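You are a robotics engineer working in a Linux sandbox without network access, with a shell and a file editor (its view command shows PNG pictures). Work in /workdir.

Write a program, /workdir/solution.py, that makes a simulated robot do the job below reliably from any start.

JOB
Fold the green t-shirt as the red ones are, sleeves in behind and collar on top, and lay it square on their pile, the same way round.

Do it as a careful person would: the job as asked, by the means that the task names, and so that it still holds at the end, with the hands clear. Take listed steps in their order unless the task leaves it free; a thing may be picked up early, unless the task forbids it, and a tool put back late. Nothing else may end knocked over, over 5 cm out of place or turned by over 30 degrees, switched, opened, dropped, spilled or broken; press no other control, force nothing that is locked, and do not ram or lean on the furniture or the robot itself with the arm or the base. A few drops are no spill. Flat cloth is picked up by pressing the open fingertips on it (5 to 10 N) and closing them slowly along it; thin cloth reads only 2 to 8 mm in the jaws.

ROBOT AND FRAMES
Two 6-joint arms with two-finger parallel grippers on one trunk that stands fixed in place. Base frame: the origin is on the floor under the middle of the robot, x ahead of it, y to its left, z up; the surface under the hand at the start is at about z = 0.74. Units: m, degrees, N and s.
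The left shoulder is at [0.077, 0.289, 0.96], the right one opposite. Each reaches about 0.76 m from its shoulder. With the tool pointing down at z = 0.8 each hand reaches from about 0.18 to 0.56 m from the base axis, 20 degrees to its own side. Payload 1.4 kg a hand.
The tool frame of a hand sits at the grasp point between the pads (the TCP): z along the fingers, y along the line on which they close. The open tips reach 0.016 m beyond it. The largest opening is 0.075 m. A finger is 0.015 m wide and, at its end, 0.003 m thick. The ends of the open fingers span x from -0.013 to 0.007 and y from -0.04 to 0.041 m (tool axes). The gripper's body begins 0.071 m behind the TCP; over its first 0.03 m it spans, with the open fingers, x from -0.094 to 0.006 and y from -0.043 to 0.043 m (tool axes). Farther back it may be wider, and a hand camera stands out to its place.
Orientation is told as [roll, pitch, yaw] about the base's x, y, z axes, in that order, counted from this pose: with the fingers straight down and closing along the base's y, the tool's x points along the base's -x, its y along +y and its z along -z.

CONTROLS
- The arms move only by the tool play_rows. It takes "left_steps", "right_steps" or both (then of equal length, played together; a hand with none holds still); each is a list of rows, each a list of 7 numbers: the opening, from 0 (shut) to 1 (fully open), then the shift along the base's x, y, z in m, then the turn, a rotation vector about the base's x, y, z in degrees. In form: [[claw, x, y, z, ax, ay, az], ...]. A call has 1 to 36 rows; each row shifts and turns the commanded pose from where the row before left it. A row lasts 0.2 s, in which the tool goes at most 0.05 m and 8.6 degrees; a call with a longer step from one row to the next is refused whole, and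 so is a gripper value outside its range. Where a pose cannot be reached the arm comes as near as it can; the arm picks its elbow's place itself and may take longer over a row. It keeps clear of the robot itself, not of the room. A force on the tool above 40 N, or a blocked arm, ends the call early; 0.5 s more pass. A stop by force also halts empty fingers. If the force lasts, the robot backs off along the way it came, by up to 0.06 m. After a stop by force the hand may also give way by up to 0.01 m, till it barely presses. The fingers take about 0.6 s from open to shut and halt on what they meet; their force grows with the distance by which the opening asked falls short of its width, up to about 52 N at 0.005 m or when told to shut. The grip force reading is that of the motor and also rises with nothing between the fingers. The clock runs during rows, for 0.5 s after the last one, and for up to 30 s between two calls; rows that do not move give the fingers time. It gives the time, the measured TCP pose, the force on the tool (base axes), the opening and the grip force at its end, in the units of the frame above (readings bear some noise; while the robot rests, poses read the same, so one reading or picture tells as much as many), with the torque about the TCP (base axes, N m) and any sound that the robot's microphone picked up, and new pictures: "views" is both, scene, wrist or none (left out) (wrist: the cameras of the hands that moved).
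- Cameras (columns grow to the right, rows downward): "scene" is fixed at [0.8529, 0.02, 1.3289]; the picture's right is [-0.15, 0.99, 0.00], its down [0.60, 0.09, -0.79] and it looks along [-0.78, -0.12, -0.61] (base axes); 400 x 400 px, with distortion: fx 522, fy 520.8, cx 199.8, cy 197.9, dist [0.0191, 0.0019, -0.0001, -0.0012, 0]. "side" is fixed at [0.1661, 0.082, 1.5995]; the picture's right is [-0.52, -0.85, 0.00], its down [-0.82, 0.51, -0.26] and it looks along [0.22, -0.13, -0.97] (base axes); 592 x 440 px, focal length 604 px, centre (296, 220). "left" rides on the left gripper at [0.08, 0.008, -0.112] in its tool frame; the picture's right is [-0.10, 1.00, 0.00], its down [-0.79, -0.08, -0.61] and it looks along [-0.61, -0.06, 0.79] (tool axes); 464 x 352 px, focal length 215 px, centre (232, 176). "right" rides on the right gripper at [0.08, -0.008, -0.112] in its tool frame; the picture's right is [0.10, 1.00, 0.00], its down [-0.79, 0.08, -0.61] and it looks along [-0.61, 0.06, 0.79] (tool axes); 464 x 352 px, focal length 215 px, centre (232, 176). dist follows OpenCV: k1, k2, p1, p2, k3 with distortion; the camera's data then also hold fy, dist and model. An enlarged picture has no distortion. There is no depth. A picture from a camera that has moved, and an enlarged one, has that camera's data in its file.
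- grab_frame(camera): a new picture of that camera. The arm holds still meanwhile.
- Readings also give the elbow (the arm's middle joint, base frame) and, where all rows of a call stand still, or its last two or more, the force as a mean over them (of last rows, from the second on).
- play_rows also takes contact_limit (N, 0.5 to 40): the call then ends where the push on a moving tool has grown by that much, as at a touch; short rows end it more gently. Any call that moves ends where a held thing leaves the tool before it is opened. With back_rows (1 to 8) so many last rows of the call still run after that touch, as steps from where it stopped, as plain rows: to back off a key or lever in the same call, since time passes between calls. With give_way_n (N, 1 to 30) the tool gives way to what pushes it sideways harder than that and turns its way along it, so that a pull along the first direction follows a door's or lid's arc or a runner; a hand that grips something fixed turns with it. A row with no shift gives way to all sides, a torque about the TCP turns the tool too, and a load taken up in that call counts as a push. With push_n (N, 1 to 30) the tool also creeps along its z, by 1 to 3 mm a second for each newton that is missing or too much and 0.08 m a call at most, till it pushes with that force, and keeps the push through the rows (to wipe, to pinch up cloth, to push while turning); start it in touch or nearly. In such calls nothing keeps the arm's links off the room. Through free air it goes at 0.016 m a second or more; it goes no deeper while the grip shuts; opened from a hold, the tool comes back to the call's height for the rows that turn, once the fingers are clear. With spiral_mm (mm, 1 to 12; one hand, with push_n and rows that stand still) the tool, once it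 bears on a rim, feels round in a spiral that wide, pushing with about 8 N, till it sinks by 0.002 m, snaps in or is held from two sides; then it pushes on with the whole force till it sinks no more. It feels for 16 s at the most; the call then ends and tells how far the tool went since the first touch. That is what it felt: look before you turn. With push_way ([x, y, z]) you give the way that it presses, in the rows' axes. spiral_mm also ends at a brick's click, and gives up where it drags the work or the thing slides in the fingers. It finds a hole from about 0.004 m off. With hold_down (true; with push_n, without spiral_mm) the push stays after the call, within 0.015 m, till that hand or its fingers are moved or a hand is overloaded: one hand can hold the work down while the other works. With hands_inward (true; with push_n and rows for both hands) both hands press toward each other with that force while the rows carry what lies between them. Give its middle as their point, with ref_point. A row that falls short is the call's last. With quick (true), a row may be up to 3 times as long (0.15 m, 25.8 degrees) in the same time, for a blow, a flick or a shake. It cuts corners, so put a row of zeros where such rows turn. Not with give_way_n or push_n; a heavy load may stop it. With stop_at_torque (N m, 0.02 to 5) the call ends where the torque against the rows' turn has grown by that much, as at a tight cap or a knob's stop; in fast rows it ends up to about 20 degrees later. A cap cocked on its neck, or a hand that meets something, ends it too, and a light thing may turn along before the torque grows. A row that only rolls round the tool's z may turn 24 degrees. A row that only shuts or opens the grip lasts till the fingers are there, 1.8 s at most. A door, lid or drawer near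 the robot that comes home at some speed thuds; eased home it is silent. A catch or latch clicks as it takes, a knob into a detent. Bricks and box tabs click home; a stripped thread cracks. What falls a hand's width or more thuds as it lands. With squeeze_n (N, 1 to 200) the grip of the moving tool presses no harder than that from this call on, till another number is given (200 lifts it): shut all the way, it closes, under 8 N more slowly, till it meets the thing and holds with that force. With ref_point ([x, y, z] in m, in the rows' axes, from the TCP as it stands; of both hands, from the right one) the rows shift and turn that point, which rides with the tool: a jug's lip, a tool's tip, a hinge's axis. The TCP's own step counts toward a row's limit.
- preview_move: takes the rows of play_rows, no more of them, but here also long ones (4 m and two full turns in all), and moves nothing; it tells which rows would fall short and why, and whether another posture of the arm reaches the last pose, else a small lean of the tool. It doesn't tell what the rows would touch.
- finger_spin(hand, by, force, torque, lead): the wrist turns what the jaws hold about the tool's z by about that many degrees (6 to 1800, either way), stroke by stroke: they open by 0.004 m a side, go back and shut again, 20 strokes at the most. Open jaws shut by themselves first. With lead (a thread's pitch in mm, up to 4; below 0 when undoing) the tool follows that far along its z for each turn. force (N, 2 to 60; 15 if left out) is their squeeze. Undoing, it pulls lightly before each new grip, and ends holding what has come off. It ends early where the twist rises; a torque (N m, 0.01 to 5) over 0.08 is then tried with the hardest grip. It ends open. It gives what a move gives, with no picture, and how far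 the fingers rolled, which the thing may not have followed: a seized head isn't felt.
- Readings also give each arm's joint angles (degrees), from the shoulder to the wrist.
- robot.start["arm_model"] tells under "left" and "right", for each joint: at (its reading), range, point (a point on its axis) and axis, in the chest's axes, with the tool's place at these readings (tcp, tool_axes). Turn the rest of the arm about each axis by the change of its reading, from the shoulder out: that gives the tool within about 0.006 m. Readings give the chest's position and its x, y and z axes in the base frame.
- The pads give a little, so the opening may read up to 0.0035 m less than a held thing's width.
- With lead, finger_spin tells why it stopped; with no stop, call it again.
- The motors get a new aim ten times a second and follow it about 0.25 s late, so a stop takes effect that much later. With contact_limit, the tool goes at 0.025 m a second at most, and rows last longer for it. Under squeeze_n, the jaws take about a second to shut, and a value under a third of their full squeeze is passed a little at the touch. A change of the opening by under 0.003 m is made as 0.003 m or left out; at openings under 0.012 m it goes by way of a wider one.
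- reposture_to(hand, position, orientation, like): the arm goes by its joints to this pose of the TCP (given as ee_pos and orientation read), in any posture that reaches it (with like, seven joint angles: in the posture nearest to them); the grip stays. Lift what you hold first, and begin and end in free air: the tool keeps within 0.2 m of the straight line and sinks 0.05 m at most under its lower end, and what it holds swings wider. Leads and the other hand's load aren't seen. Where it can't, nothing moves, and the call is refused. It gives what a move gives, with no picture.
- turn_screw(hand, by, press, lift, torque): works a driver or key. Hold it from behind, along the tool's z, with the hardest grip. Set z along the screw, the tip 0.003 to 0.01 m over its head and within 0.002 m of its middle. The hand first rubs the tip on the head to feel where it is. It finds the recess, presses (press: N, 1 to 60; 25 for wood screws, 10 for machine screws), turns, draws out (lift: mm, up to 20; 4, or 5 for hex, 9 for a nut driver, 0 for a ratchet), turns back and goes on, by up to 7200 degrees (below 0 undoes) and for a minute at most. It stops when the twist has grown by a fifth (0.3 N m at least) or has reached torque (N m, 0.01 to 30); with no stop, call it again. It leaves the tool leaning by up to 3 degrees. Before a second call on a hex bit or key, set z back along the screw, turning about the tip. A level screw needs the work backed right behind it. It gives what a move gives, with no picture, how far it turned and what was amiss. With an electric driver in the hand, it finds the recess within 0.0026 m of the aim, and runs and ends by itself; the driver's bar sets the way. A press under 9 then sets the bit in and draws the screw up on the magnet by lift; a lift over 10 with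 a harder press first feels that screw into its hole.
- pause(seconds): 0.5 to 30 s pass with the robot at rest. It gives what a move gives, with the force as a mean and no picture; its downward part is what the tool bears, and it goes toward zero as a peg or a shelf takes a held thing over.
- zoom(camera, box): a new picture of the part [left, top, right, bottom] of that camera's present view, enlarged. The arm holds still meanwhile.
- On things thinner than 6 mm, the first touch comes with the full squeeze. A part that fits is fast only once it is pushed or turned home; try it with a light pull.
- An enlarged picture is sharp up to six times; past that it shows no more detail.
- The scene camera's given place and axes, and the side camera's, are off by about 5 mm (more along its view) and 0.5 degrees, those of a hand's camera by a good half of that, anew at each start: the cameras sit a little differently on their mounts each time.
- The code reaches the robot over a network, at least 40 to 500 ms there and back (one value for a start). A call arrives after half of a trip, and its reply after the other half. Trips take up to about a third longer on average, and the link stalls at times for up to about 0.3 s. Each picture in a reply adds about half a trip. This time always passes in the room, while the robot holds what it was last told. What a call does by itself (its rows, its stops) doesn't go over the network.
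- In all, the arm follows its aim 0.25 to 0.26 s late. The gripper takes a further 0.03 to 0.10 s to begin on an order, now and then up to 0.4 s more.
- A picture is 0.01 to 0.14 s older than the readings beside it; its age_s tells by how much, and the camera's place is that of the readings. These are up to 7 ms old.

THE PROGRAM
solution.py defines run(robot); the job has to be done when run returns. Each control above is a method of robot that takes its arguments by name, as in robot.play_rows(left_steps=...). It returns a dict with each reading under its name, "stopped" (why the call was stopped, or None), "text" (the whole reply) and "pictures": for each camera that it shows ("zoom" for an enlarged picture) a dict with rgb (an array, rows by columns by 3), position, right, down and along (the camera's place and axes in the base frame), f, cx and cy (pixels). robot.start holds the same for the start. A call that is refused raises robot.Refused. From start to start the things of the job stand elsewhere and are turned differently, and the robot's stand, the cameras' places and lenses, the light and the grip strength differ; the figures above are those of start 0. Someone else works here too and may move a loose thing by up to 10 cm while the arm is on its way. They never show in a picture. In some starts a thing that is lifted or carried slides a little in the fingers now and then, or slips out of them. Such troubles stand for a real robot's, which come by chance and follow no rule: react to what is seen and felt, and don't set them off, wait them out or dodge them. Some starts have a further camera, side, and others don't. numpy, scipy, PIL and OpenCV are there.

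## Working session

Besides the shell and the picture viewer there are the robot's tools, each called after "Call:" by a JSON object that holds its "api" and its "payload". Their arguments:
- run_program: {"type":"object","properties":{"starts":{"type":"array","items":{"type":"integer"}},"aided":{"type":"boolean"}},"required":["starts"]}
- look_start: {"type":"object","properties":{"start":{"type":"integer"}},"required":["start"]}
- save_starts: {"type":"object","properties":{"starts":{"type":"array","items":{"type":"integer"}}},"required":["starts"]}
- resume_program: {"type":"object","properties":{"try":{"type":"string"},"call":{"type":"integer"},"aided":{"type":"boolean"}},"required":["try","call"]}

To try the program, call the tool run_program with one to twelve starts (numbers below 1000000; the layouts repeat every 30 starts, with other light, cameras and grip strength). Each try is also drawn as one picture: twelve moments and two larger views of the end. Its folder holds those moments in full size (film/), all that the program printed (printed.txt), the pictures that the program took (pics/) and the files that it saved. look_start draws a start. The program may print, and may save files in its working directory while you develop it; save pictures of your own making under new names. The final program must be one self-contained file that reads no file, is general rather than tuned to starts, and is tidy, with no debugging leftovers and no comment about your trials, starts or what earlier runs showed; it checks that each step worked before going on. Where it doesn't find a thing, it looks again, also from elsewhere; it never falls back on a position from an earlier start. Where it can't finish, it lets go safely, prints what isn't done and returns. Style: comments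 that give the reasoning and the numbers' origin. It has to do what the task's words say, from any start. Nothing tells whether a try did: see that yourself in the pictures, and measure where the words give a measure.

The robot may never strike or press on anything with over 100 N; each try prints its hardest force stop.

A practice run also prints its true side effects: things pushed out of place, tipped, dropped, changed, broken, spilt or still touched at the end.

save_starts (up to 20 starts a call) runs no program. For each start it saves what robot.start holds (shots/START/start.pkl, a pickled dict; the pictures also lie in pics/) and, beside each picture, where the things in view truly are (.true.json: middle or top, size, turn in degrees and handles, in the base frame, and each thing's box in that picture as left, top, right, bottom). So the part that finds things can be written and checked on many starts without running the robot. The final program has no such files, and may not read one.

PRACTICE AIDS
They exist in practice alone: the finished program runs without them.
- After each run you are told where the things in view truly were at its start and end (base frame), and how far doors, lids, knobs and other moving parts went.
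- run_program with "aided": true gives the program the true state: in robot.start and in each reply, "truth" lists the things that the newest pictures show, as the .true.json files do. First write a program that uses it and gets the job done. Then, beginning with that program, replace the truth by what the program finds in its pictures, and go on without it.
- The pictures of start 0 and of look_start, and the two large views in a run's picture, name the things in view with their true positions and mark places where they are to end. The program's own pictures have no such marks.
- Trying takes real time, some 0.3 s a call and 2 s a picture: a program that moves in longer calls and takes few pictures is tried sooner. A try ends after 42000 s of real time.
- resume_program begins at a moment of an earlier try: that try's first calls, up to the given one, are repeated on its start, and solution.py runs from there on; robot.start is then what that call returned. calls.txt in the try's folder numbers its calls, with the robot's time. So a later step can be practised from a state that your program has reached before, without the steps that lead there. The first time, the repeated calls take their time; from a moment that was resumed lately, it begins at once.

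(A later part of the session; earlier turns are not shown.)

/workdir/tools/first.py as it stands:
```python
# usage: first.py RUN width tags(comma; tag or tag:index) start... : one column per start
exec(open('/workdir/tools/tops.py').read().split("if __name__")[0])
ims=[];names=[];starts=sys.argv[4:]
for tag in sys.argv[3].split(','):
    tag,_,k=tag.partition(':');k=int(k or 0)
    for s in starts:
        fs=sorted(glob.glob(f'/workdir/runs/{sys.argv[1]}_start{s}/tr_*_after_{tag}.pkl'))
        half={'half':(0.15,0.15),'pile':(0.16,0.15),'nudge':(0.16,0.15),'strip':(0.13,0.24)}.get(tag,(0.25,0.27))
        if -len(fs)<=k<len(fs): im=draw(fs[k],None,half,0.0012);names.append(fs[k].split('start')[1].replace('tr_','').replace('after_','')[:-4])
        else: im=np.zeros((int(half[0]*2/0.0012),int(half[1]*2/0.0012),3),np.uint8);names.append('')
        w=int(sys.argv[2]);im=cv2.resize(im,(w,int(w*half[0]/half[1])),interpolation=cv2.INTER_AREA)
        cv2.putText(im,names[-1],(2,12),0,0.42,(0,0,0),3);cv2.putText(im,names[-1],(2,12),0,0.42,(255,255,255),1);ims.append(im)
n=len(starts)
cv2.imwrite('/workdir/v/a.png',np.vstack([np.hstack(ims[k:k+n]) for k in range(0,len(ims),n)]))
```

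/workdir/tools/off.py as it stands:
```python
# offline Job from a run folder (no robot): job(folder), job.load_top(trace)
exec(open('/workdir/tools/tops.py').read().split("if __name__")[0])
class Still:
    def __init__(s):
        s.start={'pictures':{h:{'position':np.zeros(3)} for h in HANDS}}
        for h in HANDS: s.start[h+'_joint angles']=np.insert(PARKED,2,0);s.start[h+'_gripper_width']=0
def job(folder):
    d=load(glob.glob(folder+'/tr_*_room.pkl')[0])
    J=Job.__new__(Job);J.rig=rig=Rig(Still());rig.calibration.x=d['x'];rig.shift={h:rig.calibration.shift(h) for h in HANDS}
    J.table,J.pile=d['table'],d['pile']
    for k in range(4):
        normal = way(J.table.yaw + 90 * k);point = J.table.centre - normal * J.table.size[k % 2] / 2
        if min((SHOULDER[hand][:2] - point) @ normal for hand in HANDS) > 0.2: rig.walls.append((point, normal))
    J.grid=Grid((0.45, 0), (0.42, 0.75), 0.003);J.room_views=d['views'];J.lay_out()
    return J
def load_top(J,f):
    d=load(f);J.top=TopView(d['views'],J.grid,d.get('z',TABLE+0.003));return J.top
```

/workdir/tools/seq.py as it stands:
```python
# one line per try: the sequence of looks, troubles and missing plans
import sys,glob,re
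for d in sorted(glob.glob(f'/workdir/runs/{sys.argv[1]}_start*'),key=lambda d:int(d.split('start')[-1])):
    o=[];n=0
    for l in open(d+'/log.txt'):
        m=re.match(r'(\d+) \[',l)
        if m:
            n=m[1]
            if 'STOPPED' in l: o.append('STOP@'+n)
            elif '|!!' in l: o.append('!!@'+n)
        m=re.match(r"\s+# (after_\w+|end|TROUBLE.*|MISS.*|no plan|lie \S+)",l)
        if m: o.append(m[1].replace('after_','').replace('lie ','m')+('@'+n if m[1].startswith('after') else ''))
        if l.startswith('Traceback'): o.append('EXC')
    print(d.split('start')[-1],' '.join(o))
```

```bash
cd /workdir; python3 tools/seq.py 020; ls runs/020_start49/pics | wc -l; grep -n -E "tow|carried|pile \{|lies|nudge|fault|box" runs/020_start49/log.txt | cut -c1-260
```

```text
32 start@60 m0.28 spread@81 m0.55 MISS the cloth isn't where it was seen spread@92 m0.56 hem@103 m0.59 hem@113 m0.66 spread@133 m0.85 hem@145 m0.76 no plan spread@165 m0.5 no plan spread@186 m0.75 no plan no plan spread@206 m0.64 MISS the cloth isn't where it was seen spread@215 m0.67 hem@226 m0.66
36 start@56 m0.3 spread@77 m0.65 hem@88 m1.21 side@99 m1.28 over@111 m0.88 strip@124 half@137 pile@149 nudge@156
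37 start@56 m0.27 spread@77 m0.52 hem@88 m1.37 side@99 m1.18 over@111 m0.9 strip@124 half@137 pile@153 m0.35 spread@174 m0.53 side@185 m0.79 hem@196 m0.96 side@206 m1.28 over@218 m0.88 strip@231 half@246 pile@262 nudge@271 nudge@280
41 start@56 m0.28 spread@76 m0.63 hem@87 m1.03 side@98 m1.23 over@110 m0.9 strip@123 half@136 pile@152 m0.35 MISS the fingers missed the cloth pile@160
44 start@62 m0.3 spread@82 m0.7 hem@93 m1.22 side@104 m1.22 over@116 m0.89 strip@129 half@142 pile@154 nudge@161
48 start@56 m0.28 spread@77 m0.33 spread@97 m0.85 hem@109 m1.14 no plan no plan side@121 m1.31 side@133 m1.22 over@147 m0.88 strip@160 half@173 pile@189 nudge@198 nudge@207
49 start@56 m0.28 spread@80 m0.74 hem@95 m1.25 side@106 m1.32 over@118 m0.88 strip@131 half@144 pile@156 nudge@165 m0.35 MISS the fingers missed the cloth nudge@171 m0.35 spread@191 m0.49 side@206 m0.63 over@217 m0.86 strip@230 half@243 pile@257 nudge@266 nudge@273 nudge@280
52 start@56 m0.29 spread@76 m0.68 hem@87 m1.15 side@98 m1.26 over@110 m0.91 strip@123 half@136 pile@150
53 start@60 m0.27 spread@80 m0.7 hem@91 m1.34 side@102 m1.34 over@114 m0.87 strip@127 half@140 pile@152 m0.36 MISS the cloth isn't where it was seen spread@179 m0.48 hem@190 m0.52 no plan no plan spread@212 m0.43
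56 start@56 m0.3 spread@77 m0.7 hem@90 m1.3 side@101 m1.37 over@112 m0.9 strip@125 half@138 pile@154 nudge@163 m0.36 spread@186 m0.53 side@197 m0.85
58 start@56 m0.28 spread@76 m0.74 hem@87 m1.34 side@98 m1.28 over@110 m0.91 strip@123 no plan half@136 pile@150 nudge@159
59 start@59 m0.31 spread@80 m0.41 side@91 m0.66 side@102 m0.81 side@113 m0.9 over@124 m0.87 strip@137 half@150 pile@162 nudge@169 m0.35 MISS the fingers missed the cloth nudge@175 m0.34 spread@194 m0.42
266
1:   T {'own_corners': [[0.367, -0.087, 0.742], [0.38, -0.127, 0.742], [0.465, -0.2, 0.741], [0.335, -0.122, 0.751]], 'neck': [0.369, -0.079, 0.743], 'lies_open': 0.24, 'top_z': 0.816}
70:   T {'own_corners': [[0.367, -0.087, 0.742], [0.38, -0.127, 0.742], [0.465, -0.201, 0.741], [0.335, -0.122, 0.751]], 'neck': [0.372, -0.081, 0.743], 'lies_open': 0.23, 'top_z': 0.816}
73:   T {'own_corners': [[0.52, 0.103, 0.832], [0.519, 0.178, 1.007], [0.525, 0.1, 1.213], [0.443, 0.163, 0.849]], 'neck': [0.535, 0.165, 1.031], 'lies_open': 0.12, 'top_z': 1.262}
75:   T {'own_corners': [[0.547, -0.056, 0.743], [0.366, -0.064, 0.756], [0.338, -0.255, 0.801], [0.452, 0.058, 0.743]], 'neck': [0.311, -0.073, 0.755], 'lies_open': 0.35, 'top_z': 0.856}
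77:   T {'own_corners': [[0.547, -0.056, 0.743], [0.366, -0.064, 0.756], [0.338, -0.255, 0.802], [0.452, 0.058, 0.743]], 'neck': [0.312, -0.073, 0.755], 'lies_open': 0.35, 'top_z': 0.856}
86:   T {'own_corners': [[0.547, -0.056, 0.743], [0.366, -0.063, 0.756], [0.338, -0.255, 0.802], [0.456, 0.053, 0.741]], 'neck': [0.312, -0.073, 0.755], 'lies_open': 0.34, 'top_z': 0.856}
89:   T {'own_corners': [[0.705, 0.088, 0.795], [0.689, 0.053, 1.015], [0.653, -0.179, 1.041], [0.662, 0.201, 1.097]], 'neck': [0.621, 0.041, 1.027], 'lies_open': 0.24, 'top_z': 1.121}
92:   T {'own_corners': [[0.685, 0.095, 0.794], [0.568, -0.121, 0.855], [0.658, -0.185, 1.038], [0.663, 0.216, 1.095]], 'neck': [0.619, 0.038, 1.037], 'lies_open': 0.22, 'top_z': 1.118}
95:   T {'own_corners': [[0.654, 0.099, 0.806], [0.586, -0.187, 0.846], [0.66, -0.186, 1.042], [0.663, 0.229, 1.096]], 'neck': [0.61, 0.028, 1.047], 'lies_open': 0.18, 'top_z': 1.121}
98:   T {'own_corners': [[0.656, 0.102, 0.815], [0.637, -0.194, 0.841], [0.661, -0.19, 1.041], [0.664, 0.236, 1.097]], 'neck': [0.607, 0.026, 1.063], 'lies_open': 0.17, 'top_z': 1.119}
101:   T {'own_corners': [[0.562, 0.094, 0.742], [0.507, -0.217, 0.742], [0.315, -0.195, 0.752], [0.284, 0.232, 0.744]], 'neck': [0.241, 0.011, 0.744], 'lies_open': 0.66, 'top_z': 0.789}
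103:   T {'own_corners': [[0.563, 0.095, 0.742], [0.503, -0.219, 0.742], [0.32, -0.186, 0.752], [0.274, 0.228, 0.743]], 'neck': [0.239, 0.014, 0.742], 'lies_open': 0.66, 'top_z': 0.786}
118:   T {'own_corners': [[0.54, 0.097, 0.742], [0.49, -0.215, 0.747], [0.328, -0.19, 0.752], [0.275, 0.225, 0.743]], 'neck': [0.24, 0.013, 0.745], 'lies_open': 0.64, 'top_z': 0.785}
121:   T {'own_corners': [[0.791, 0.17, 1.196], [0.756, -0.143, 1.189], [0.813, -0.179, 0.87], [0.847, 0.192, 0.867]], 'neck': [0.819, 0.014, 0.803], 'lies_open': 0.18, 'top_z': 1.203}
124:   T {'own_corners': [[0.794, 0.178, 1.192], [0.757, -0.151, 1.18], [0.788, -0.185, 0.855], [0.838, 0.169, 0.857]], 'neck': [0.798, 0.029, 0.795], 'lies_open': 0.15, 'top_z': 1.196}
127:   T {'own_corners': [[0.795, 0.179, 1.193], [0.755, -0.154, 1.183], [0.767, -0.183, 0.856], [0.825, 0.163, 0.856]], 'neck': [0.779, 0.029, 0.798], 'lies_open': 0.13, 'top_z': 1.196}
130:   T {'own_corners': [[0.334, 0.235, 0.75], [0.294, -0.091, 0.755], [0.595, -0.189, 0.746], [0.642, 0.179, 0.771]], 'neck': [0.69, 0.036, 0.742], 'lies_open': 0.87, 'top_z': 0.771}
132:   T {'own_corners': [[0.301, 0.218, 0.764], [0.274, -0.074, 0.758], [0.595, -0.189, 0.746], [0.643, 0.179, 0.771]], 'neck': [0.69, 0.036, 0.742], 'lies_open': 0.93, 'top_z': 0.771}
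148:   T {'own_corners': [[0.287, 0.205, 0.763], [0.275, -0.069, 0.752], [0.581, -0.192, 0.74], [0.635, 0.178, 0.77]], 'neck': [0.686, 0.036, 0.742], 'lies_open': 0.91, 'top_z': 0.77}
151:   T {'own_corners': [[0.787, 0.2, 0.901], [0.737, 0.166, 1.161], [0.757, -0.17, 1.203], [0.81, -0.115, 0.78]], 'neck': [0.792, -0.217, 1.017], 'lies_open': 0.16, 'top_z': 1.238}
154:   T {'own_corners': [[0.776, 0.196, 0.886], [0.74, 0.174, 1.149], [0.759, -0.174, 1.198], [0.751, -0.102, 0.776]], 'neck': [0.793, -0.201, 1.007], 'lies_open': 0.12, 'top_z': 1.233}
157:   T {'own_corners': [[0.578, 0.223, 0.745], [0.297, 0.173, 0.756], [0.233, -0.175, 0.75], [0.703, -0.089, 0.746]], 'neck': [0.48, -0.208, 0.742], 'lies_open': 0.95, 'top_z': 0.763}
159:   T {'own_corners': [[0.578, 0.223, 0.744], [0.28, 0.173, 0.753], [0.226, -0.17, 0.745], [0.703, -0.089, 0.746]], 'neck': [0.48, -0.208, 0.742], 'lies_open': 0.96, 'top_z': 0.762}
172:   T {'own_corners': [[0.556, 0.218, 0.741], [0.282, 0.176, 0.754], [0.233, -0.171, 0.745], [0.698, -0.094, 0.747]], 'neck': [0.492, -0.21, 0.742], 'lies_open': 0.94, 'top_z': 0.76}
175:   T {'own_corners': [[0.684, 0.201, 1.121], [0.656, 0.183, 0.839], [0.684, -0.155, 0.76], [0.695, -0.112, 0.967]], 'neck': [0.671, -0.221, 1.017], 'lies_open': 0.15, 'top_z': 1.132}
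178:   T {'own_corners': [[0.682, 0.21, 1.119], [0.666, 0.181, 0.838], [0.676, -0.154, 0.767], [0.711, -0.107, 0.981]], 'neck': [0.672, -0.224, 1.021], 'lies_open': 0.16, 'top_z': 1.132}
181:   T {'own_corners': [[0.68, 0.211, 1.131], [0.658, 0.187, 0.848], [0.661, -0.143, 0.768], [0.705, -0.099, 0.984]], 'neck': [0.671, -0.224, 1.018], 'lies_open': 0.17, 'top_z': 1.143}
184:   T {'own_corners': [[0.306, 0.208, 0.75], [0.484, 0.208, 0.742], [0.584, -0.115, 0.751], [0.419, -0.109, 0.749]], 'neck': [0.35, -0.22, 0.742], 'lies_open': 0.71, 'top_z': 0.767}
186:   T {'own_corners': [[0.309, 0.204, 0.746], [0.482, 0.209, 0.742], [0.583, -0.115, 0.751], [0.419, -0.107, 0.748]], 'neck': [0.35, -0.217, 0.742], 'lies_open': 0.71, 'top_z': 0.766}
198:   T {'own_corners': [[0.324, 0.207, 0.747], [0.468, 0.208, 0.742], [0.586, -0.121, 0.758], [0.42, -0.106, 0.748]], 'neck': [0.352, -0.215, 0.742], 'lies_open': 0.69, 'top_z': 0.766}
201:   T {'own_corners': [[0.322, 0.207, 0.747], [0.412, 0.207, 0.757], [0.399, -0.136, 0.801], [0.421, -0.106, 0.745]], 'neck': [0.352, -0.216, 0.742], 'lies_open': 0.52, 'top_z': 0.801}
204:   T {'own_corners': [[0.322, 0.207, 0.747], [0.411, 0.207, 0.757], [0.399, -0.136, 0.801], [0.421, -0.106, 0.745]], 'neck': [0.352, -0.216, 0.742], 'lies_open': 0.52, 'top_z': 0.801}
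209:   T {'own_corners': [[0.32, 0.207, 0.747], [0.393, 0.204, 0.76], [0.404, -0.142, 0.789], [0.421, -0.106, 0.746]], 'neck': [0.352, -0.216, 0.742], 'lies_open': 0.52, 'top_z': 0.789}
214:   # box [ 0.351 -0.007] -87.1 [0.417 0.179] out 0.013 in 0.012 creases 4.9
220:   T {'own_corners': [[0.319, 0.204, 0.747], [0.396, 0.202, 0.761], [0.402, -0.145, 0.789], [0.42, -0.111, 0.746]], 'neck': [0.349, -0.216, 0.742], 'lies_open': 0.51, 'top_z': 0.789}
223:   T {'own_corners': [[0.319, 0.204, 0.747], [0.398, 0.2, 0.76], [0.453, 0.089, 0.745], [0.401, 0.086, 0.764]], 'neck': [0.332, 0.095, 0.823], 'lies_open': 0.26, 'top_z': 0.847}
230:   T {'own_corners': [[0.32, 0.204, 0.747], [0.398, 0.2, 0.76], [0.455, 0.09, 0.748], [0.401, 0.089, 0.762]], 'neck': [0.353, 0.18, 0.767], 'lies_open': 0.27, 'top_z': 0.787}
235:   # box [0.345 0.099] 89.8 [0.196 0.183] out 0.015 in 0.007 creases 15.5
238:   # pile {'centre': array([ 0.353, -0.627]), 'yaw': 1.4688040018081665, 'size': array([0.212, 0.186])}
239:   # tow 0.12 38 1.01 0.6
244:   T {'own_corners': [[0.323, 0.201, 0.747], [0.405, 0.195, 0.76], [0.458, 0.087, 0.747], [0.407, 0.083, 0.758]], 'neck': [0.362, 0.172, 0.764], 'lies_open': 0.26, 'top_z': 0.786}
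247:   T {'own_corners': [[0.605, -0.494, 0.748], [0.607, -0.576, 0.758], [0.506, -0.636, 0.774], [0.504, -0.583, 0.783]], 'neck': [0.583, -0.534, 0.765], 'lies_open': 0.24, 'top_z': 0.843}
249:   T {'own_corners': [[0.464, -0.581, 0.779], [0.461, -0.65, 0.795], [0.357, -0.719, 0.782], [0.348, -0.668, 0.802]], 'neck': [0.458, -0.614, 0.785], 'lies_open': 0.27, 'top_z': 0.814}
251:   T {'own_corners': [[0.464, -0.581, 0.779], [0.46, -0.65, 0.795], [0.357, -0.719, 0.782], [0.348, -0.668, 0.802]], 'neck': [0.458, -0.614, 0.785], 'lies_open': 0.27, 'top_z': 0.814}
253:   # carried [ 0.275 -0.691  0.797] [ 0.267 -0.699] 0.0069
255:   T {'own_corners': [[0.464, -0.581, 0.779], [0.46, -0.649, 0.794], [0.357, -0.719, 0.783], [0.349, -0.667, 0.802]], 'neck': [0.458, -0.614, 0.785], 'lies_open': 0.27, 'top_z': 0.812}
258:   # pile {'centre': array([ 0.338, -0.639]), 'yaw': 1.4688040018081665, 'size': array([0.212, 0.186])}
260:   # box [ 0.355 -0.617] 1.3 [0.203 0.198] out 0.006 in 0.013 creases 0.1
261:   # lies [0.02  0.021] -0.2 [0.208 0.198] askew 0.021 out 0.006 fill 0.99 chest [-0.042 -0.005] creases 0.1
262:   # fault isn't square on the pile
263:   # nudge [-0.082 -0.077] [-0.02 -0.02] expect [-0.002  0.002] 0.5
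268:   T {'own_corners': [[0.464, -0.582, 0.779], [0.46, -0.653, 0.797], [0.356, -0.72, 0.782], [0.347, -0.669, 0.801]], 'neck': [0.457, -0.617, 0.786], 'lies_open': 0.27, 'top_z': 0.812}
271:   T {'own_corners': [[0.443, -0.601, 0.789], [0.438, -0.672, 0.798], [0.334, -0.739, 0.781], [0.325, -0.688, 0.802]], 'neck': [0.435, -0.636, 0.788], 'lies_open': 0.28, 'top_z': 0.815}
273:   T {'own_corners': [[0.444, -0.601, 0.789], [0.438, -0.671, 0.797], [0.334, -0.738, 0.781], [0.327, -0.686, 0.803]], 'neck': [0.435, -0.636, 0.788], 'lies_open': 0.28, 'top_z': 0.814}
278:   # pile {'centre': array([ 0.351, -0.639]), 'yaw': 1.4688040018081665, 'size': array([0.212, 0.186])}
279:   # after_nudge
280:   # box [ 0.333 -0.638] -0.2 [0.204 0.2  ] out 0.007 in 0.015 creases 1.7
281:   # lies [-0.016  0.001] -1.7 [0.209 0.2  ] askew 0.019 out 0.005 fill 0.98 chest [-0.042 -0.007] creases 1.7
282:   # fault isn't square on the pile
288:   T {'own_corners': [[0.443, -0.601, 0.79], [0.439, -0.672, 0.797], [0.334, -0.738, 0.781], [0.328, -0.686, 0.802]], 'neck': [0.437, -0.635, 0.79], 'lies_open': 0.28, 'top_z': 0.812}
291:   T {'own_corners': [[0.444, -0.601, 0.789], [0.438, -0.672, 0.797], [0.334, -0.738, 0.781], [0.328, -0.686, 0.802]], 'neck': [0.437, -0.637, 0.789], 'lies_open': 0.28, 'top_z': 0.812}
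295:   # pile {'centre': array([ 0.351, -0.634]), 'yaw': 1.4688040018081665, 'size': array([0.212, 0.186])}
296:   # after_nudge
297:   # box [ 0.334 -0.634] 0.3 [0.202 0.204] out 0.007 in 0.012 creases 0.4
298:   # lies [-0.015  0.   ] -1.2 [0.207 0.204] askew 0.017 out 0.006 fill 0.98 chest [-0.04  -0.011] creases 0.4
299:   # fault isn't square on the pile
305:   T {'own_corners': [[0.444, -0.6, 0.79], [0.439, -0.671, 0.796], [0.333, -0.738, 0.781], [0.329, -0.685, 0.802]], 'neck': [0.436, -0.632, 0.798], 'lies_open': 0.28, 'top_z': 0.813}
308:   T {'own_corners': [[0.516, 0.226, 0.878], [0.528, 0.181, 0.818], [0.516, 0.05, 0.952], [0.568, 0.16, 1.12]], 'neck': [0.561, 0.068, 1.208], 'lies_open': 0.13, 'top_z': 1.264}
310:   T {'own_corners': [[0.475, 0.043, 0.755], [0.513, 0.039, 0.742], [0.423, -0.137, 0.741], [0.358, -0.133, 0.785]], 'neck': [0.334, -0.306, 0.791], 'lies_open': 0.32, 'top_z': 0.854}
312:   T {'own_corners': [[0.475, 0.043, 0.755], [0.513, 0.039, 0.742], [0.423, -0.137, 0.741], [0.357, -0.132, 0.784]], 'neck': [0.334, -0.306, 0.791], 'lies_open': 0.32, 'top_z': 0.854}
314:   T {'own_corners': [[0.475, 0.043, 0.755], [0.513, 0.039, 0.742], [0.423, -0.137, 0.741], [0.357, -0.132, 0.784]], 'neck': [0.333, -0.306, 0.791], 'lies_open': 0.32, 'top_z': 0.854}
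316:   T {'own_corners': [[0.475, 0.043, 0.755], [0.513, 0.039, 0.742], [0.423, -0.137, 0.741], [0.357, -0.132, 0.784]], 'neck': [0.334, -0.306, 0.791], 'lies_open': 0.32, 'top_z': 0.854}
318:   T {'own_corners': [[0.475, 0.043, 0.755], [0.513, 0.039, 0.742], [0.423, -0.137, 0.741], [0.357, -0.132, 0.784]], 'neck': [0.333, -0.306, 0.791], 'lies_open': 0.32, 'top_z': 0.853}
324:   T {'own_corners': [[0.478, 0.041, 0.755], [0.517, 0.033, 0.742], [0.423, -0.137, 0.741], [0.357, -0.132, 0.784]], 'neck': [0.333, -0.306, 0.791], 'lies_open': 0.32, 'top_z': 0.853}
327:   T {'own_corners': [[0.68, 0.15, 0.933], [0.668, 0.199, 1.062], [0.726, -0.07, 0.852], [0.648, -0.112, 0.977]], 'neck': [0.699, -0.21, 1.065], 'lies_open': 0.21, 'top_z': 1.127}
330:   T {'own_corners': [[0.653, 0.154, 0.929], [0.659, 0.211, 1.057], [0.699, -0.058, 0.846], [0.622, -0.109, 0.976]], 'neck': [0.696, -0.208, 1.055], 'lies_open': 0.19, 'top_z': 1.116}
333:   T {'own_corners': [[0.631, 0.145, 0.935], [0.648, 0.218, 1.054], [0.677, -0.056, 0.854], [0.612, -0.115, 0.983]], 'neck': [0.694, -0.21, 1.058], 'lies_open': 0.17, 'top_z': 1.117}
336:   T {'own_corners': [[0.397, 0.157, 0.742], [0.283, 0.212, 0.745], [0.522, -0.045, 0.746], [0.31, -0.076, 0.741]], 'neck': [0.347, -0.208, 0.742], 'lies_open': 0.48, 'top_z': 0.783}
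338:   T {'own_corners': [[0.397, 0.157, 0.742], [0.286, 0.211, 0.747], [0.522, -0.045, 0.746], [0.31, -0.074, 0.741]], 'neck': [0.342, -0.202, 0.742], 'lies_open': 0.51, 'top_z': 0.778}
351:   T {'own_corners': [[0.398, 0.158, 0.742], [0.267, 0.193, 0.743], [0.522, -0.044, 0.751], [0.31, -0.072, 0.741]], 'neck': [0.342, -0.202, 0.742], 'lies_open': 0.5, 'top_z': 0.778}
354:   T {'own_corners': [[0.86, 0.193, 0.993], [0.75, 0.173, 1.166], [0.752, -0.181, 1.23], [0.762, -0.027, 0.778]], 'neck': [0.777, -0.177, 0.986], 'lies_open': 0.24, 'top_z': 1.242}
357:   T {'own_corners': [[0.842, 0.185, 0.976], [0.752, 0.186, 1.161], [0.754, -0.191, 1.227], [0.721, -0.022, 0.777]], 'neck': [0.739, -0.178, 0.979], 'lies_open': 0.21, 'top_z': 1.238}
360:   T {'own_corners': [[0.833, 0.191, 0.971], [0.752, 0.193, 1.16], [0.754, -0.197, 1.222], [0.715, -0.012, 0.778]], 'neck': [0.736, -0.172, 0.974], 'lies_open': 0.21, 'top_z': 1.233}
363:   T {'own_corners': [[0.509, 0.179, 0.76], [0.31, 0.187, 0.745], [0.261, -0.19, 0.75], [0.657, -0.029, 0.744]], 'neck': [0.451, -0.183, 0.742], 'lies_open': 0.79, 'top_z': 0.772}
365:   T {'own_corners': [[0.511, 0.183, 0.755], [0.308, 0.18, 0.752], [0.248, -0.186, 0.747], [0.657, -0.029, 0.744]], 'neck': [0.452, -0.183, 0.742], 'lies_open': 0.79, 'top_z': 0.771}
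381:   T {'own_corners': [[0.507, 0.166, 0.759], [0.307, 0.178, 0.754], [0.255, -0.19, 0.75], [0.645, -0.046, 0.744]], 'neck': [0.462, -0.184, 0.742], 'lies_open': 0.75, 'top_z': 0.77}
384:   T {'own_corners': [[0.651, 0.18, 1.114], [0.674, 0.176, 0.842], [0.676, -0.162, 0.761], [0.705, -0.104, 0.974]], 'neck': [0.677, -0.216, 1.007], 'lies_open': 0.17, 'top_z': 1.131}
387:   T {'own_corners': [[0.651, 0.186, 1.117], [0.658, 0.172, 0.85], [0.665, -0.161, 0.764], [0.684, -0.1, 0.978]], 'neck': [0.666, -0.22, 1.009], 'lies_open': 0.14, 'top_z': 1.135}
390:   T {'own_corners': [[0.283, 0.178, 0.765], [0.478, 0.203, 0.742], [0.604, -0.127, 0.745], [0.402, -0.089, 0.748]], 'neck': [0.366, -0.211, 0.742], 'lies_open': 0.75, 'top_z': 0.767}
392:   T {'own_corners': [[0.297, 0.179, 0.746], [0.474, 0.204, 0.742], [0.604, -0.127, 0.745], [0.403, -0.089, 0.748]], 'neck': [0.366, -0.21, 0.742], 'lies_open': 0.76, 'top_z': 0.768}
404:   T {'own_corners': [[0.311, 0.18, 0.746], [0.473, 0.203, 0.751], [0.603, -0.121, 0.742], [0.404, -0.088, 0.748]], 'neck': [0.367, -0.209, 0.742], 'lies_open': 0.75, 'top_z': 0.77}
407:   T {'own_corners': [[0.31, 0.18, 0.746], [0.37, 0.197, 0.762], [0.372, -0.144, 0.784], [0.404, -0.089, 0.746]], 'neck': [0.366, -0.209, 0.742], 'lies_open': 0.5, 'top_z': 0.797}
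410:   T {'own_corners': [[0.31, 0.18, 0.746], [0.37, 0.197, 0.762], [0.371, -0.145, 0.784], [0.404, -0.089, 0.746]], 'neck': [0.366, -0.209, 0.742], 'lies_open': 0.5, 'top_z': 0.797}
415:   T {'own_corners': [[0.308, 0.179, 0.745], [0.367, 0.197, 0.747], [0.371, -0.152, 0.765], [0.404, -0.088, 0.746]], 'neck': [0.366, -0.209, 0.742], 'lies_open': 0.5, 'top_z': 0.775}
420:   # box [ 0.344 -0.002] -86.8 [0.421 0.171] out 0.011 in 0.016 creases 10.2
426:   T {'own_corners': [[0.308, 0.178, 0.745], [0.37, 0.196, 0.747], [0.369, -0.156, 0.765], [0.402, -0.092, 0.746]], 'neck': [0.367, -0.21, 0.742], 'lies_open': 0.5, 'top_z': 0.774}
429:   T {'own_corners': [[0.309, 0.179, 0.745], [0.374, 0.194, 0.749], [0.388, 0.129, 0.752], [0.384, 0.092, 0.768]], 'neck': [0.345, 0.102, 0.824], 'lies_open': 0.25, 'top_z': 0.845}
436:   T {'own_corners': [[0.309, 0.182, 0.744], [0.374, 0.194, 0.748], [0.385, 0.133, 0.749], [0.384, 0.091, 0.759]], 'neck': [0.359, 0.138, 0.776], 'lies_open': 0.26, 'top_z': 0.805}
441:   # box [0.337 0.104] 90.2 [0.204 0.176] out 0.004 in 0.016 creases 15.3
444:   # pile {'centre': array([ 0.342, -0.635]), 'yaw': 1.8475861549377441, 'size': array([0.224, 0.201])}
445:   # tow 0.12 37 1.02 0.59
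450:   T {'own_corners': [[0.313, 0.177, 0.745], [0.377, 0.189, 0.748], [0.389, 0.129, 0.749], [0.39, 0.083, 0.754]], 'neck': [0.369, 0.136, 0.772], 'lies_open': 0.25, 'top_z': 0.808}
453:   T {'own_corners': [[0.585, -0.493, 0.746], [0.606, -0.556, 0.748], [0.547, -0.578, 0.752], [0.503, -0.582, 0.779]], 'neck': [0.562, -0.556, 0.768], 'lies_open': 0.23, 'top_z': 0.841}
455:   T {'own_corners': [[0.435, -0.611, 0.751], [0.432, -0.67, 0.753], [0.38, -0.68, 0.791], [0.328, -0.684, 0.795]], 'neck': [0.408, -0.67, 0.808], 'lies_open': 0.24, 'top_z': 0.824}
457:   T {'own_corners': [[0.435, -0.611, 0.751], [0.432, -0.67, 0.753], [0.38, -0.68, 0.791], [0.328, -0.684, 0.795]], 'neck': [0.408, -0.671, 0.808], 'lies_open': 0.24, 'top_z': 0.824}
459:   # carried [ 0.264 -0.698  0.799] [ 0.256 -0.704] 0.0079
461:   T {'own_corners': [[0.435, -0.61, 0.75], [0.432, -0.67, 0.751], [0.382, -0.68, 0.792], [0.332, -0.682, 0.798]], 'neck': [0.416, -0.666, 0.805], 'lies_open': 0.25, 'top_z': 0.822}
466:   # pile {'centre': array([ 0.275, -0.678]), 'yaw': 1.8475861549377441, 'size': array([0.224, 0.201])}
468:   # box [ 0.347 -0.644] -5.0 [0.202 0.174] out 0.006 in 0.017 creases 5.8
469:   # lies [0.074 0.032] -6.8 [0.203 0.174] askew 0.085 out 0.006 fill 0.98 chest [-0.039 -0.018] creases 5.8
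470:   # fault isn't of the pile's size
471:   # nudge [-0.079 -0.065] [-0.045 -0.045] expect [ 0.023 -0.005] -2.2
476:   T {'own_corners': [[0.435, -0.611, 0.751], [0.432, -0.67, 0.752], [0.38, -0.68, 0.791], [0.329, -0.684, 0.794]], 'neck': [0.412, -0.67, 0.808], 'lies_open': 0.24, 'top_z': 0.825}
479:   T {'own_corners': [[0.388, -0.647, 0.755], [0.389, -0.705, 0.759], [0.336, -0.719, 0.792], [0.285, -0.727, 0.795]], 'neck': [0.366, -0.708, 0.813], 'lies_open': 0.24, 'top_z': 0.827}
481:   T {'own_corners': [[0.388, -0.646, 0.755], [0.389, -0.705, 0.758], [0.337, -0.719, 0.792], [0.287, -0.725, 0.798]], 'neck': [0.378, -0.703, 0.81], 'lies_open': 0.25, 'top_z': 0.829}
486:   # pile {'centre': array([ 0.24 , -0.716]), 'yaw': 1.8475861549377441, 'size': array([0.224, 0.201])}
487:   # after_nudge
488:   # box [ 0.298 -0.685] -3.7 [0.195 0.171] out 0.005 in 0.013 creases 14.9
489:   # lies [0.06 0.03] -5.5 [0.197 0.171] askew 0.069 out 0.005 fill 0.99 chest [-0.037 -0.019] creases 14.9
490:   # fault isn't of the pile's size
491:   # nudge [-0.077 -0.064] [-0.045 -0.045] expect [ 0.01  -0.008] -1.4
496:   T {'own_corners': [[0.388, -0.647, 0.755], [0.389, -0.705, 0.758], [0.337, -0.719, 0.792], [0.285, -0.726, 0.794]], 'neck': [0.377, -0.706, 0.813], 'lies_open': 0.24, 'top_z': 0.83}
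499:   T {'own_corners': [[0.347, -0.677, 0.777], [0.354, -0.737, 0.785], [0.294, -0.761, 0.791], [0.242, -0.776, 0.795]], 'neck': [0.326, -0.75, 0.819], 'lies_open': 0.25, 'top_z': 0.827}
501:   T {'own_corners': [[0.347, -0.676, 0.777], [0.355, -0.737, 0.785], [0.295, -0.761, 0.791], [0.243, -0.774, 0.796]], 'neck': [0.328, -0.747, 0.819], 'lies_open': 0.26, 'top_z': 0.826}
504:   # pile {'centre': array([ 0.226, -0.729]), 'yaw': 1.8475861549377441, 'size': array([0.224, 0.201])}
505:   # after_nudge
506:   # box [ 0.26  -0.728] 4.8 [0.204 0.192] out 0.01 in 0.018 creases 9.2
507:   # lies [ 0.036 -0.   ] 3.0 [0.207 0.192] askew 0.041 out 0.01 fill 0.99 chest [-0.05  -0.025] creases 9.2
508:   # fault isn't square on the pile
509:   # nudge [-0.081  0.074] [-0.025  0.012] expect [0.013 0.014] 4.0
514:   T {'own_corners': [[0.351, -0.649, 0.775], [0.348, -0.726, 0.787], [0.285, -0.738, 0.791], [0.233, -0.74, 0.799]], 'neck': [0.337, -0.712, 0.81], 'lies_open': 0.25, 'top_z': 0.826}
517:   T {'own_corners': [[0.329, -0.631, 0.778], [0.342, -0.71, 0.789], [0.28, -0.731, 0.791], [0.231, -0.743, 0.799]], 'neck': [0.33, -0.693, 0.805], 'lies_open': 0.26, 'top_z': 0.825}
519:   T {'own_corners': [[0.329, -0.63, 0.777], [0.342, -0.71, 0.789], [0.28, -0.731, 0.791], [0.231, -0.742, 0.798]], 'neck': [0.332, -0.694, 0.804], 'lies_open': 0.26, 'top_z': 0.819}
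522:   # pile {'centre': array([ 0.226, -0.731]), 'yaw': 1.8475861549377441, 'size': array([0.224, 0.201])}
523:   # after_nudge
524:   # box [ 0.243 -0.694] 8.6 [0.205 0.194] out 0.008 in 0.015 creases 1.0
525:   # lies [0.021 0.036] 6.7 [0.211 0.194] askew 0.049 out 0.008 fill 0.97 chest [-0.05  -0.024] creases 1.0
526:   # fault isn't square on the pile
```

```bash
cd /workdir; grep -H -E "# (carried|tow |pile \{)" runs/020_start*/log.txt | sed 's/runs.020_start//; s/.log.txt:   #//' | sed "s/'centre': array//; s/'yaw'.*//" | cut -c1-100 | awk '{k=$1; if(k!=p) printf "\n"; p=k; printf "%s | ", $0}' | cut -c1-330; ls runs/020_start48/*tow* runs/020_start56/*tow* runs/020_start36/*tow*
```

```text
36 pile {([ 0.355, -0.68 ]),  | 36 tow 0.12 38 1.06 0.62 | 36 carried [ 0.278 -0.745  0.802] [ 0.27  -0.748] 0.0062 | 36 pile {([ 0.355, -0.68 ]),  | 36 pile {([ 0.355, -0.68 ]),  | 
37 pile {([ 0.405, -0.531]),  | 37 tow 0.12 48 1.02 0.66 | 37 carried [ 0.319 -0.593  0.8  ] [ 0.314 -0.596] 0.005 | 37 pile {([ 0.405, -0.531]),  | 37 pile {([ 0.405, -0.531]),  | 37 tow 0.12 47 0.99 0.65 | 37 carried [ 0.324 -0.597  0.797] [ 0.32  -0.599] 0.0032 | 37 pile {([ 0.405, -0.531]),  | 37 pile {([ 0.405, -0.531]),  |
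41 pile {([ 0.345, -0.584]),  | 41 tow 0.12 40 0.99 0.6 | 41 carried [ 0.264 -0.648  0.799] [ 0.261 -0.65 ] 0.0036 | 41 pile {([ 0.345, -0.584]),  | 41 pile {([ 0.345, -0.584]),  | 
44 pile {([ 0.454, -0.679]),  | 44 tow 0.12 51 1.07 0.67 | 44 carried [ 0.378 -0.748  0.798] [ 0.37  -0.752] 0.0042 | 44 pile {([ 0.454, -0.679]),  | 44 pile {([ 0.454, -0.679]),  | 
48 pile {([ 0.354, -0.581]),  | 48 tow 0.12 41 0.99 0.6 | 48 carried [ 0.274 -0.649  0.802] [ 0.269 -0.649] 0.0046 | 48 pile {([ 0.336, -0.588]),  | 48 pile {([ 0.336, -0.588]),  | 48 pile {([ 0.356, -0.585]),  | 
49 pile {([ 0.353, -0.627]),  | 49 tow 0.12 38 1.01 0.6 | 49 carried [ 0.275 -0.691  0.797] [ 0.267 -0.699] 0.0069 | 49 pile {([ 0.338, -0.639]),  | 49 pile {([ 0.351, -0.639]),  | 49 pile {([ 0.351, -0.634]),  | 49 pile {([ 0.342, -0.635]),  | 49 tow 0.12 37 1.02 0.59 | 49 carried [ 0.264 -0.698  0.799] [ 0.256 -0.704] 0.0079 |
52 pile {([ 0.355, -0.485]),  | 52 tow 0.12 46 0.96 0.62 | 52 carried [ 0.277 -0.548  0.798] [ 0.273 -0.549] 0.0065 | 52 pile {([ 0.355, -0.485]),  | 
53 pile {([ 0.403, -0.725]),  | 53 tow 0.12 42 1.06 0.67 | 53 carried [ 0.326 -0.791  0.8  ] [ 0.318 -0.795] 0.0075 | 53 pile {([ 0.403, -0.725]),  | 
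56 pile {([ 0.355, -0.53 ]),  | 56 tow 0.12 45 0.96 0.61 | 56 carried [ 0.274 -0.597  0.8  ] [ 0.271 -0.597] 0.004 | 56 pile {([ 0.337, -0.54 ]),  | 56 pile {([ 0.355, -0.538]),  | 
58 pile {([ 0.409, -0.674]),  | 58 tow 0.12 38 1.05 0.65 | 58 carried [ 0.334 -0.747  0.801] [ 0.324 -0.752] 0.0029 | 58 pile {([ 0.409, -0.674]),  | 58 pile {([ 0.409, -0.674]),  | 
59 pile {([ 0.403, -0.433]),  | 59 tow 0.12 50 0.88 0.62 | 59 carried [ 0.33  -0.502  0.796] [ 0.324 -0.504] 0.0066 | 59 pile {([ 0.403, -0.433]),  | 59 pile {([ 0.403, -0.433]),  | 59 pile {([ 0.403, -0.433]),  | 
runs/020_start36/s_144_tow_side.jpg
runs/020_start36/s_145_tow_right.jpg
runs/020_start48/s_182_tow_side.jpg
runs/020_start48/s_183_tow_right.jpg
runs/020_start56/s_147_tow_side.jpg
runs/020_start56/s_148_tow_right.jpg
```

```bash
cd /workdir; python3 tools/first.py 020 250 half,pile,pile:-1,nudge:-1 36 44 48 49 52 56
```

```text
(no output)
```

View /workdir/v/a.png

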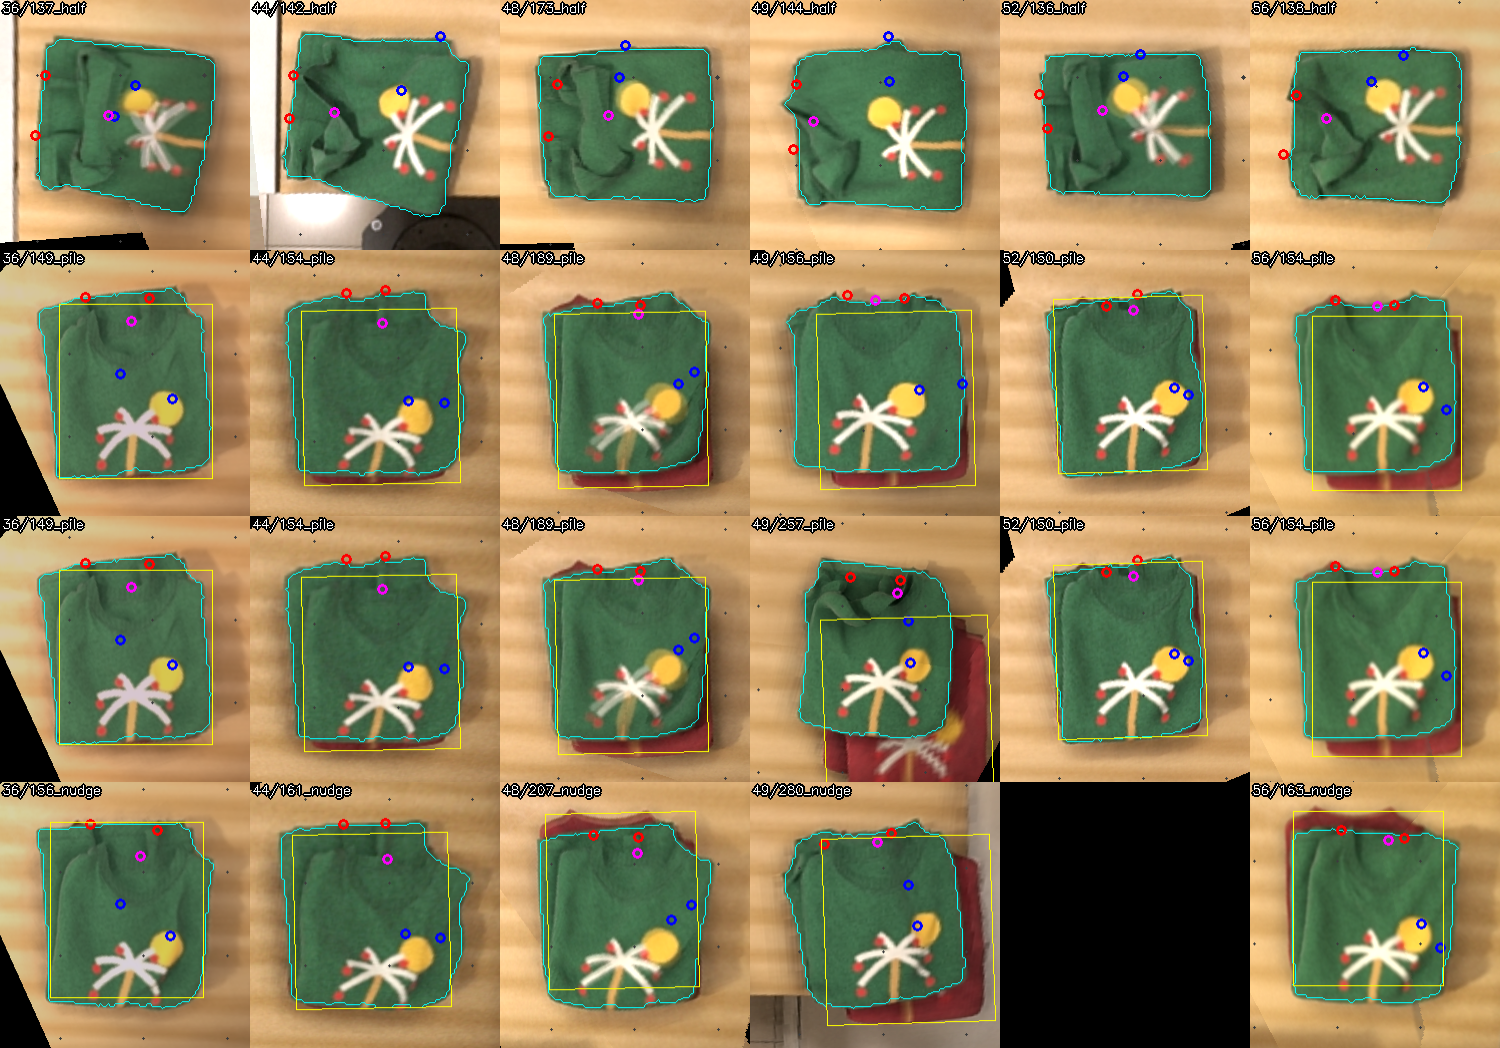

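```bash
cd /workdir; cp -r src old/src_020; cat exp/e10.py; cat tools/why.py; cat tools/mk.sh; sed -n 140,160p runs/020_start49/calls.txt | cut -c1-150; cat runs/020_start49/printed.txt | tail -5 | cut -c1-600
```

```text
@guarded
def run(robot):
    log(os.getcwd(), time.time(), list(robot.start), list(robot.start.get('pictures',{})))
    time.sleep(25)
    log(time.time())
# offline: why a plan fails.  J=job(folder); explain(J) patches J.plan/J.pinch
exec(open('/workdir/tools/off.py').read())
class Stop(Exception): pass
def stop(spots): raise Stop(spots)
def explain(J,quiet=False):
    J.misses=0;J.rig.block=J.pile,PILE_TOP;J.pinch=stop;plan=J.plan
    def why(grips,stations):
        r=plan(grips,stations)
        if r or quiet: return r
        out='   fail '
        ok={}
        for h,g in grips.items():
            sp=J.spots(h,g);out+=f'{h} {g.xy} depth {J.table.depth(g.xy):.3f} spots {len(sp)} '
            if sp:
                rt=J.route(sp[0],stations[h]);out+=''.join('X' if q is None else '.' for q in rt)+' '
                ok[h]=[(s,[s.above(HOVER),s.above(0),*J.route(s,stations[h])]) for s in sp[:14] if all(q is not None for q in J.route(s,stations[h]))]
        if len(ok)==2 and all(ok.values()):
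            gs=[([gap({'left':a,'right':b}) for a,b in zip(ra,rb)],sa.yaw,sb.yaw,sa.tilt,sb.tilt) for (sa,ra),(sb,rb) in itertools.product(ok['left'],ok['right'])]
            best=max(gs,key=lambda g:min(g[0]));out+=f'gaps {np.array(best[0])} {np.array(best[1:]).round()}'
        print(out)
    J.plan=why;return J
def tryit(f,*a):
    try: return f(*a)
    except Stop as e: return {h:(round(s.yaw),float(s.tilt),s.xy) for h,s in e.args[0].items()}
#!/bin/bash
# usage: mk.sh exp/file.py   (dev build: src/*.py + harness + experiment)
cd /workdir; (echo "import os;os.environ['OPENBLAS_NUM_THREADS']='1'"; cat src/*.py tools/dev.py "$@") > solution.py; python3 -c "import ast;ast.parse(open('solution.py').read())"; date
140 193.9 s grab_frame
141 196.1 s play_rows
142 199.9 s play_rows
143 200.1 s grab_frame
144 200.3 s grab_frame
145 202.7 s play_rows
146 202.9 s grab_frame
147 205.6 s play_rows
148 205.8 s grab_frame
149 209.6 s play_rows
150 217.6 s play_rows
151 220.1 s play_rows
152 220.3 s grab_frame
153 220.6 s grab_frame
154 223.0 s play_rows
155 225.5 s play_rows
156 225.7 s grab_frame
157 228.3 s play_rows
158 228.6 s grab_frame
159 232.4 s play_rows
160 234.3 s play_rows
```

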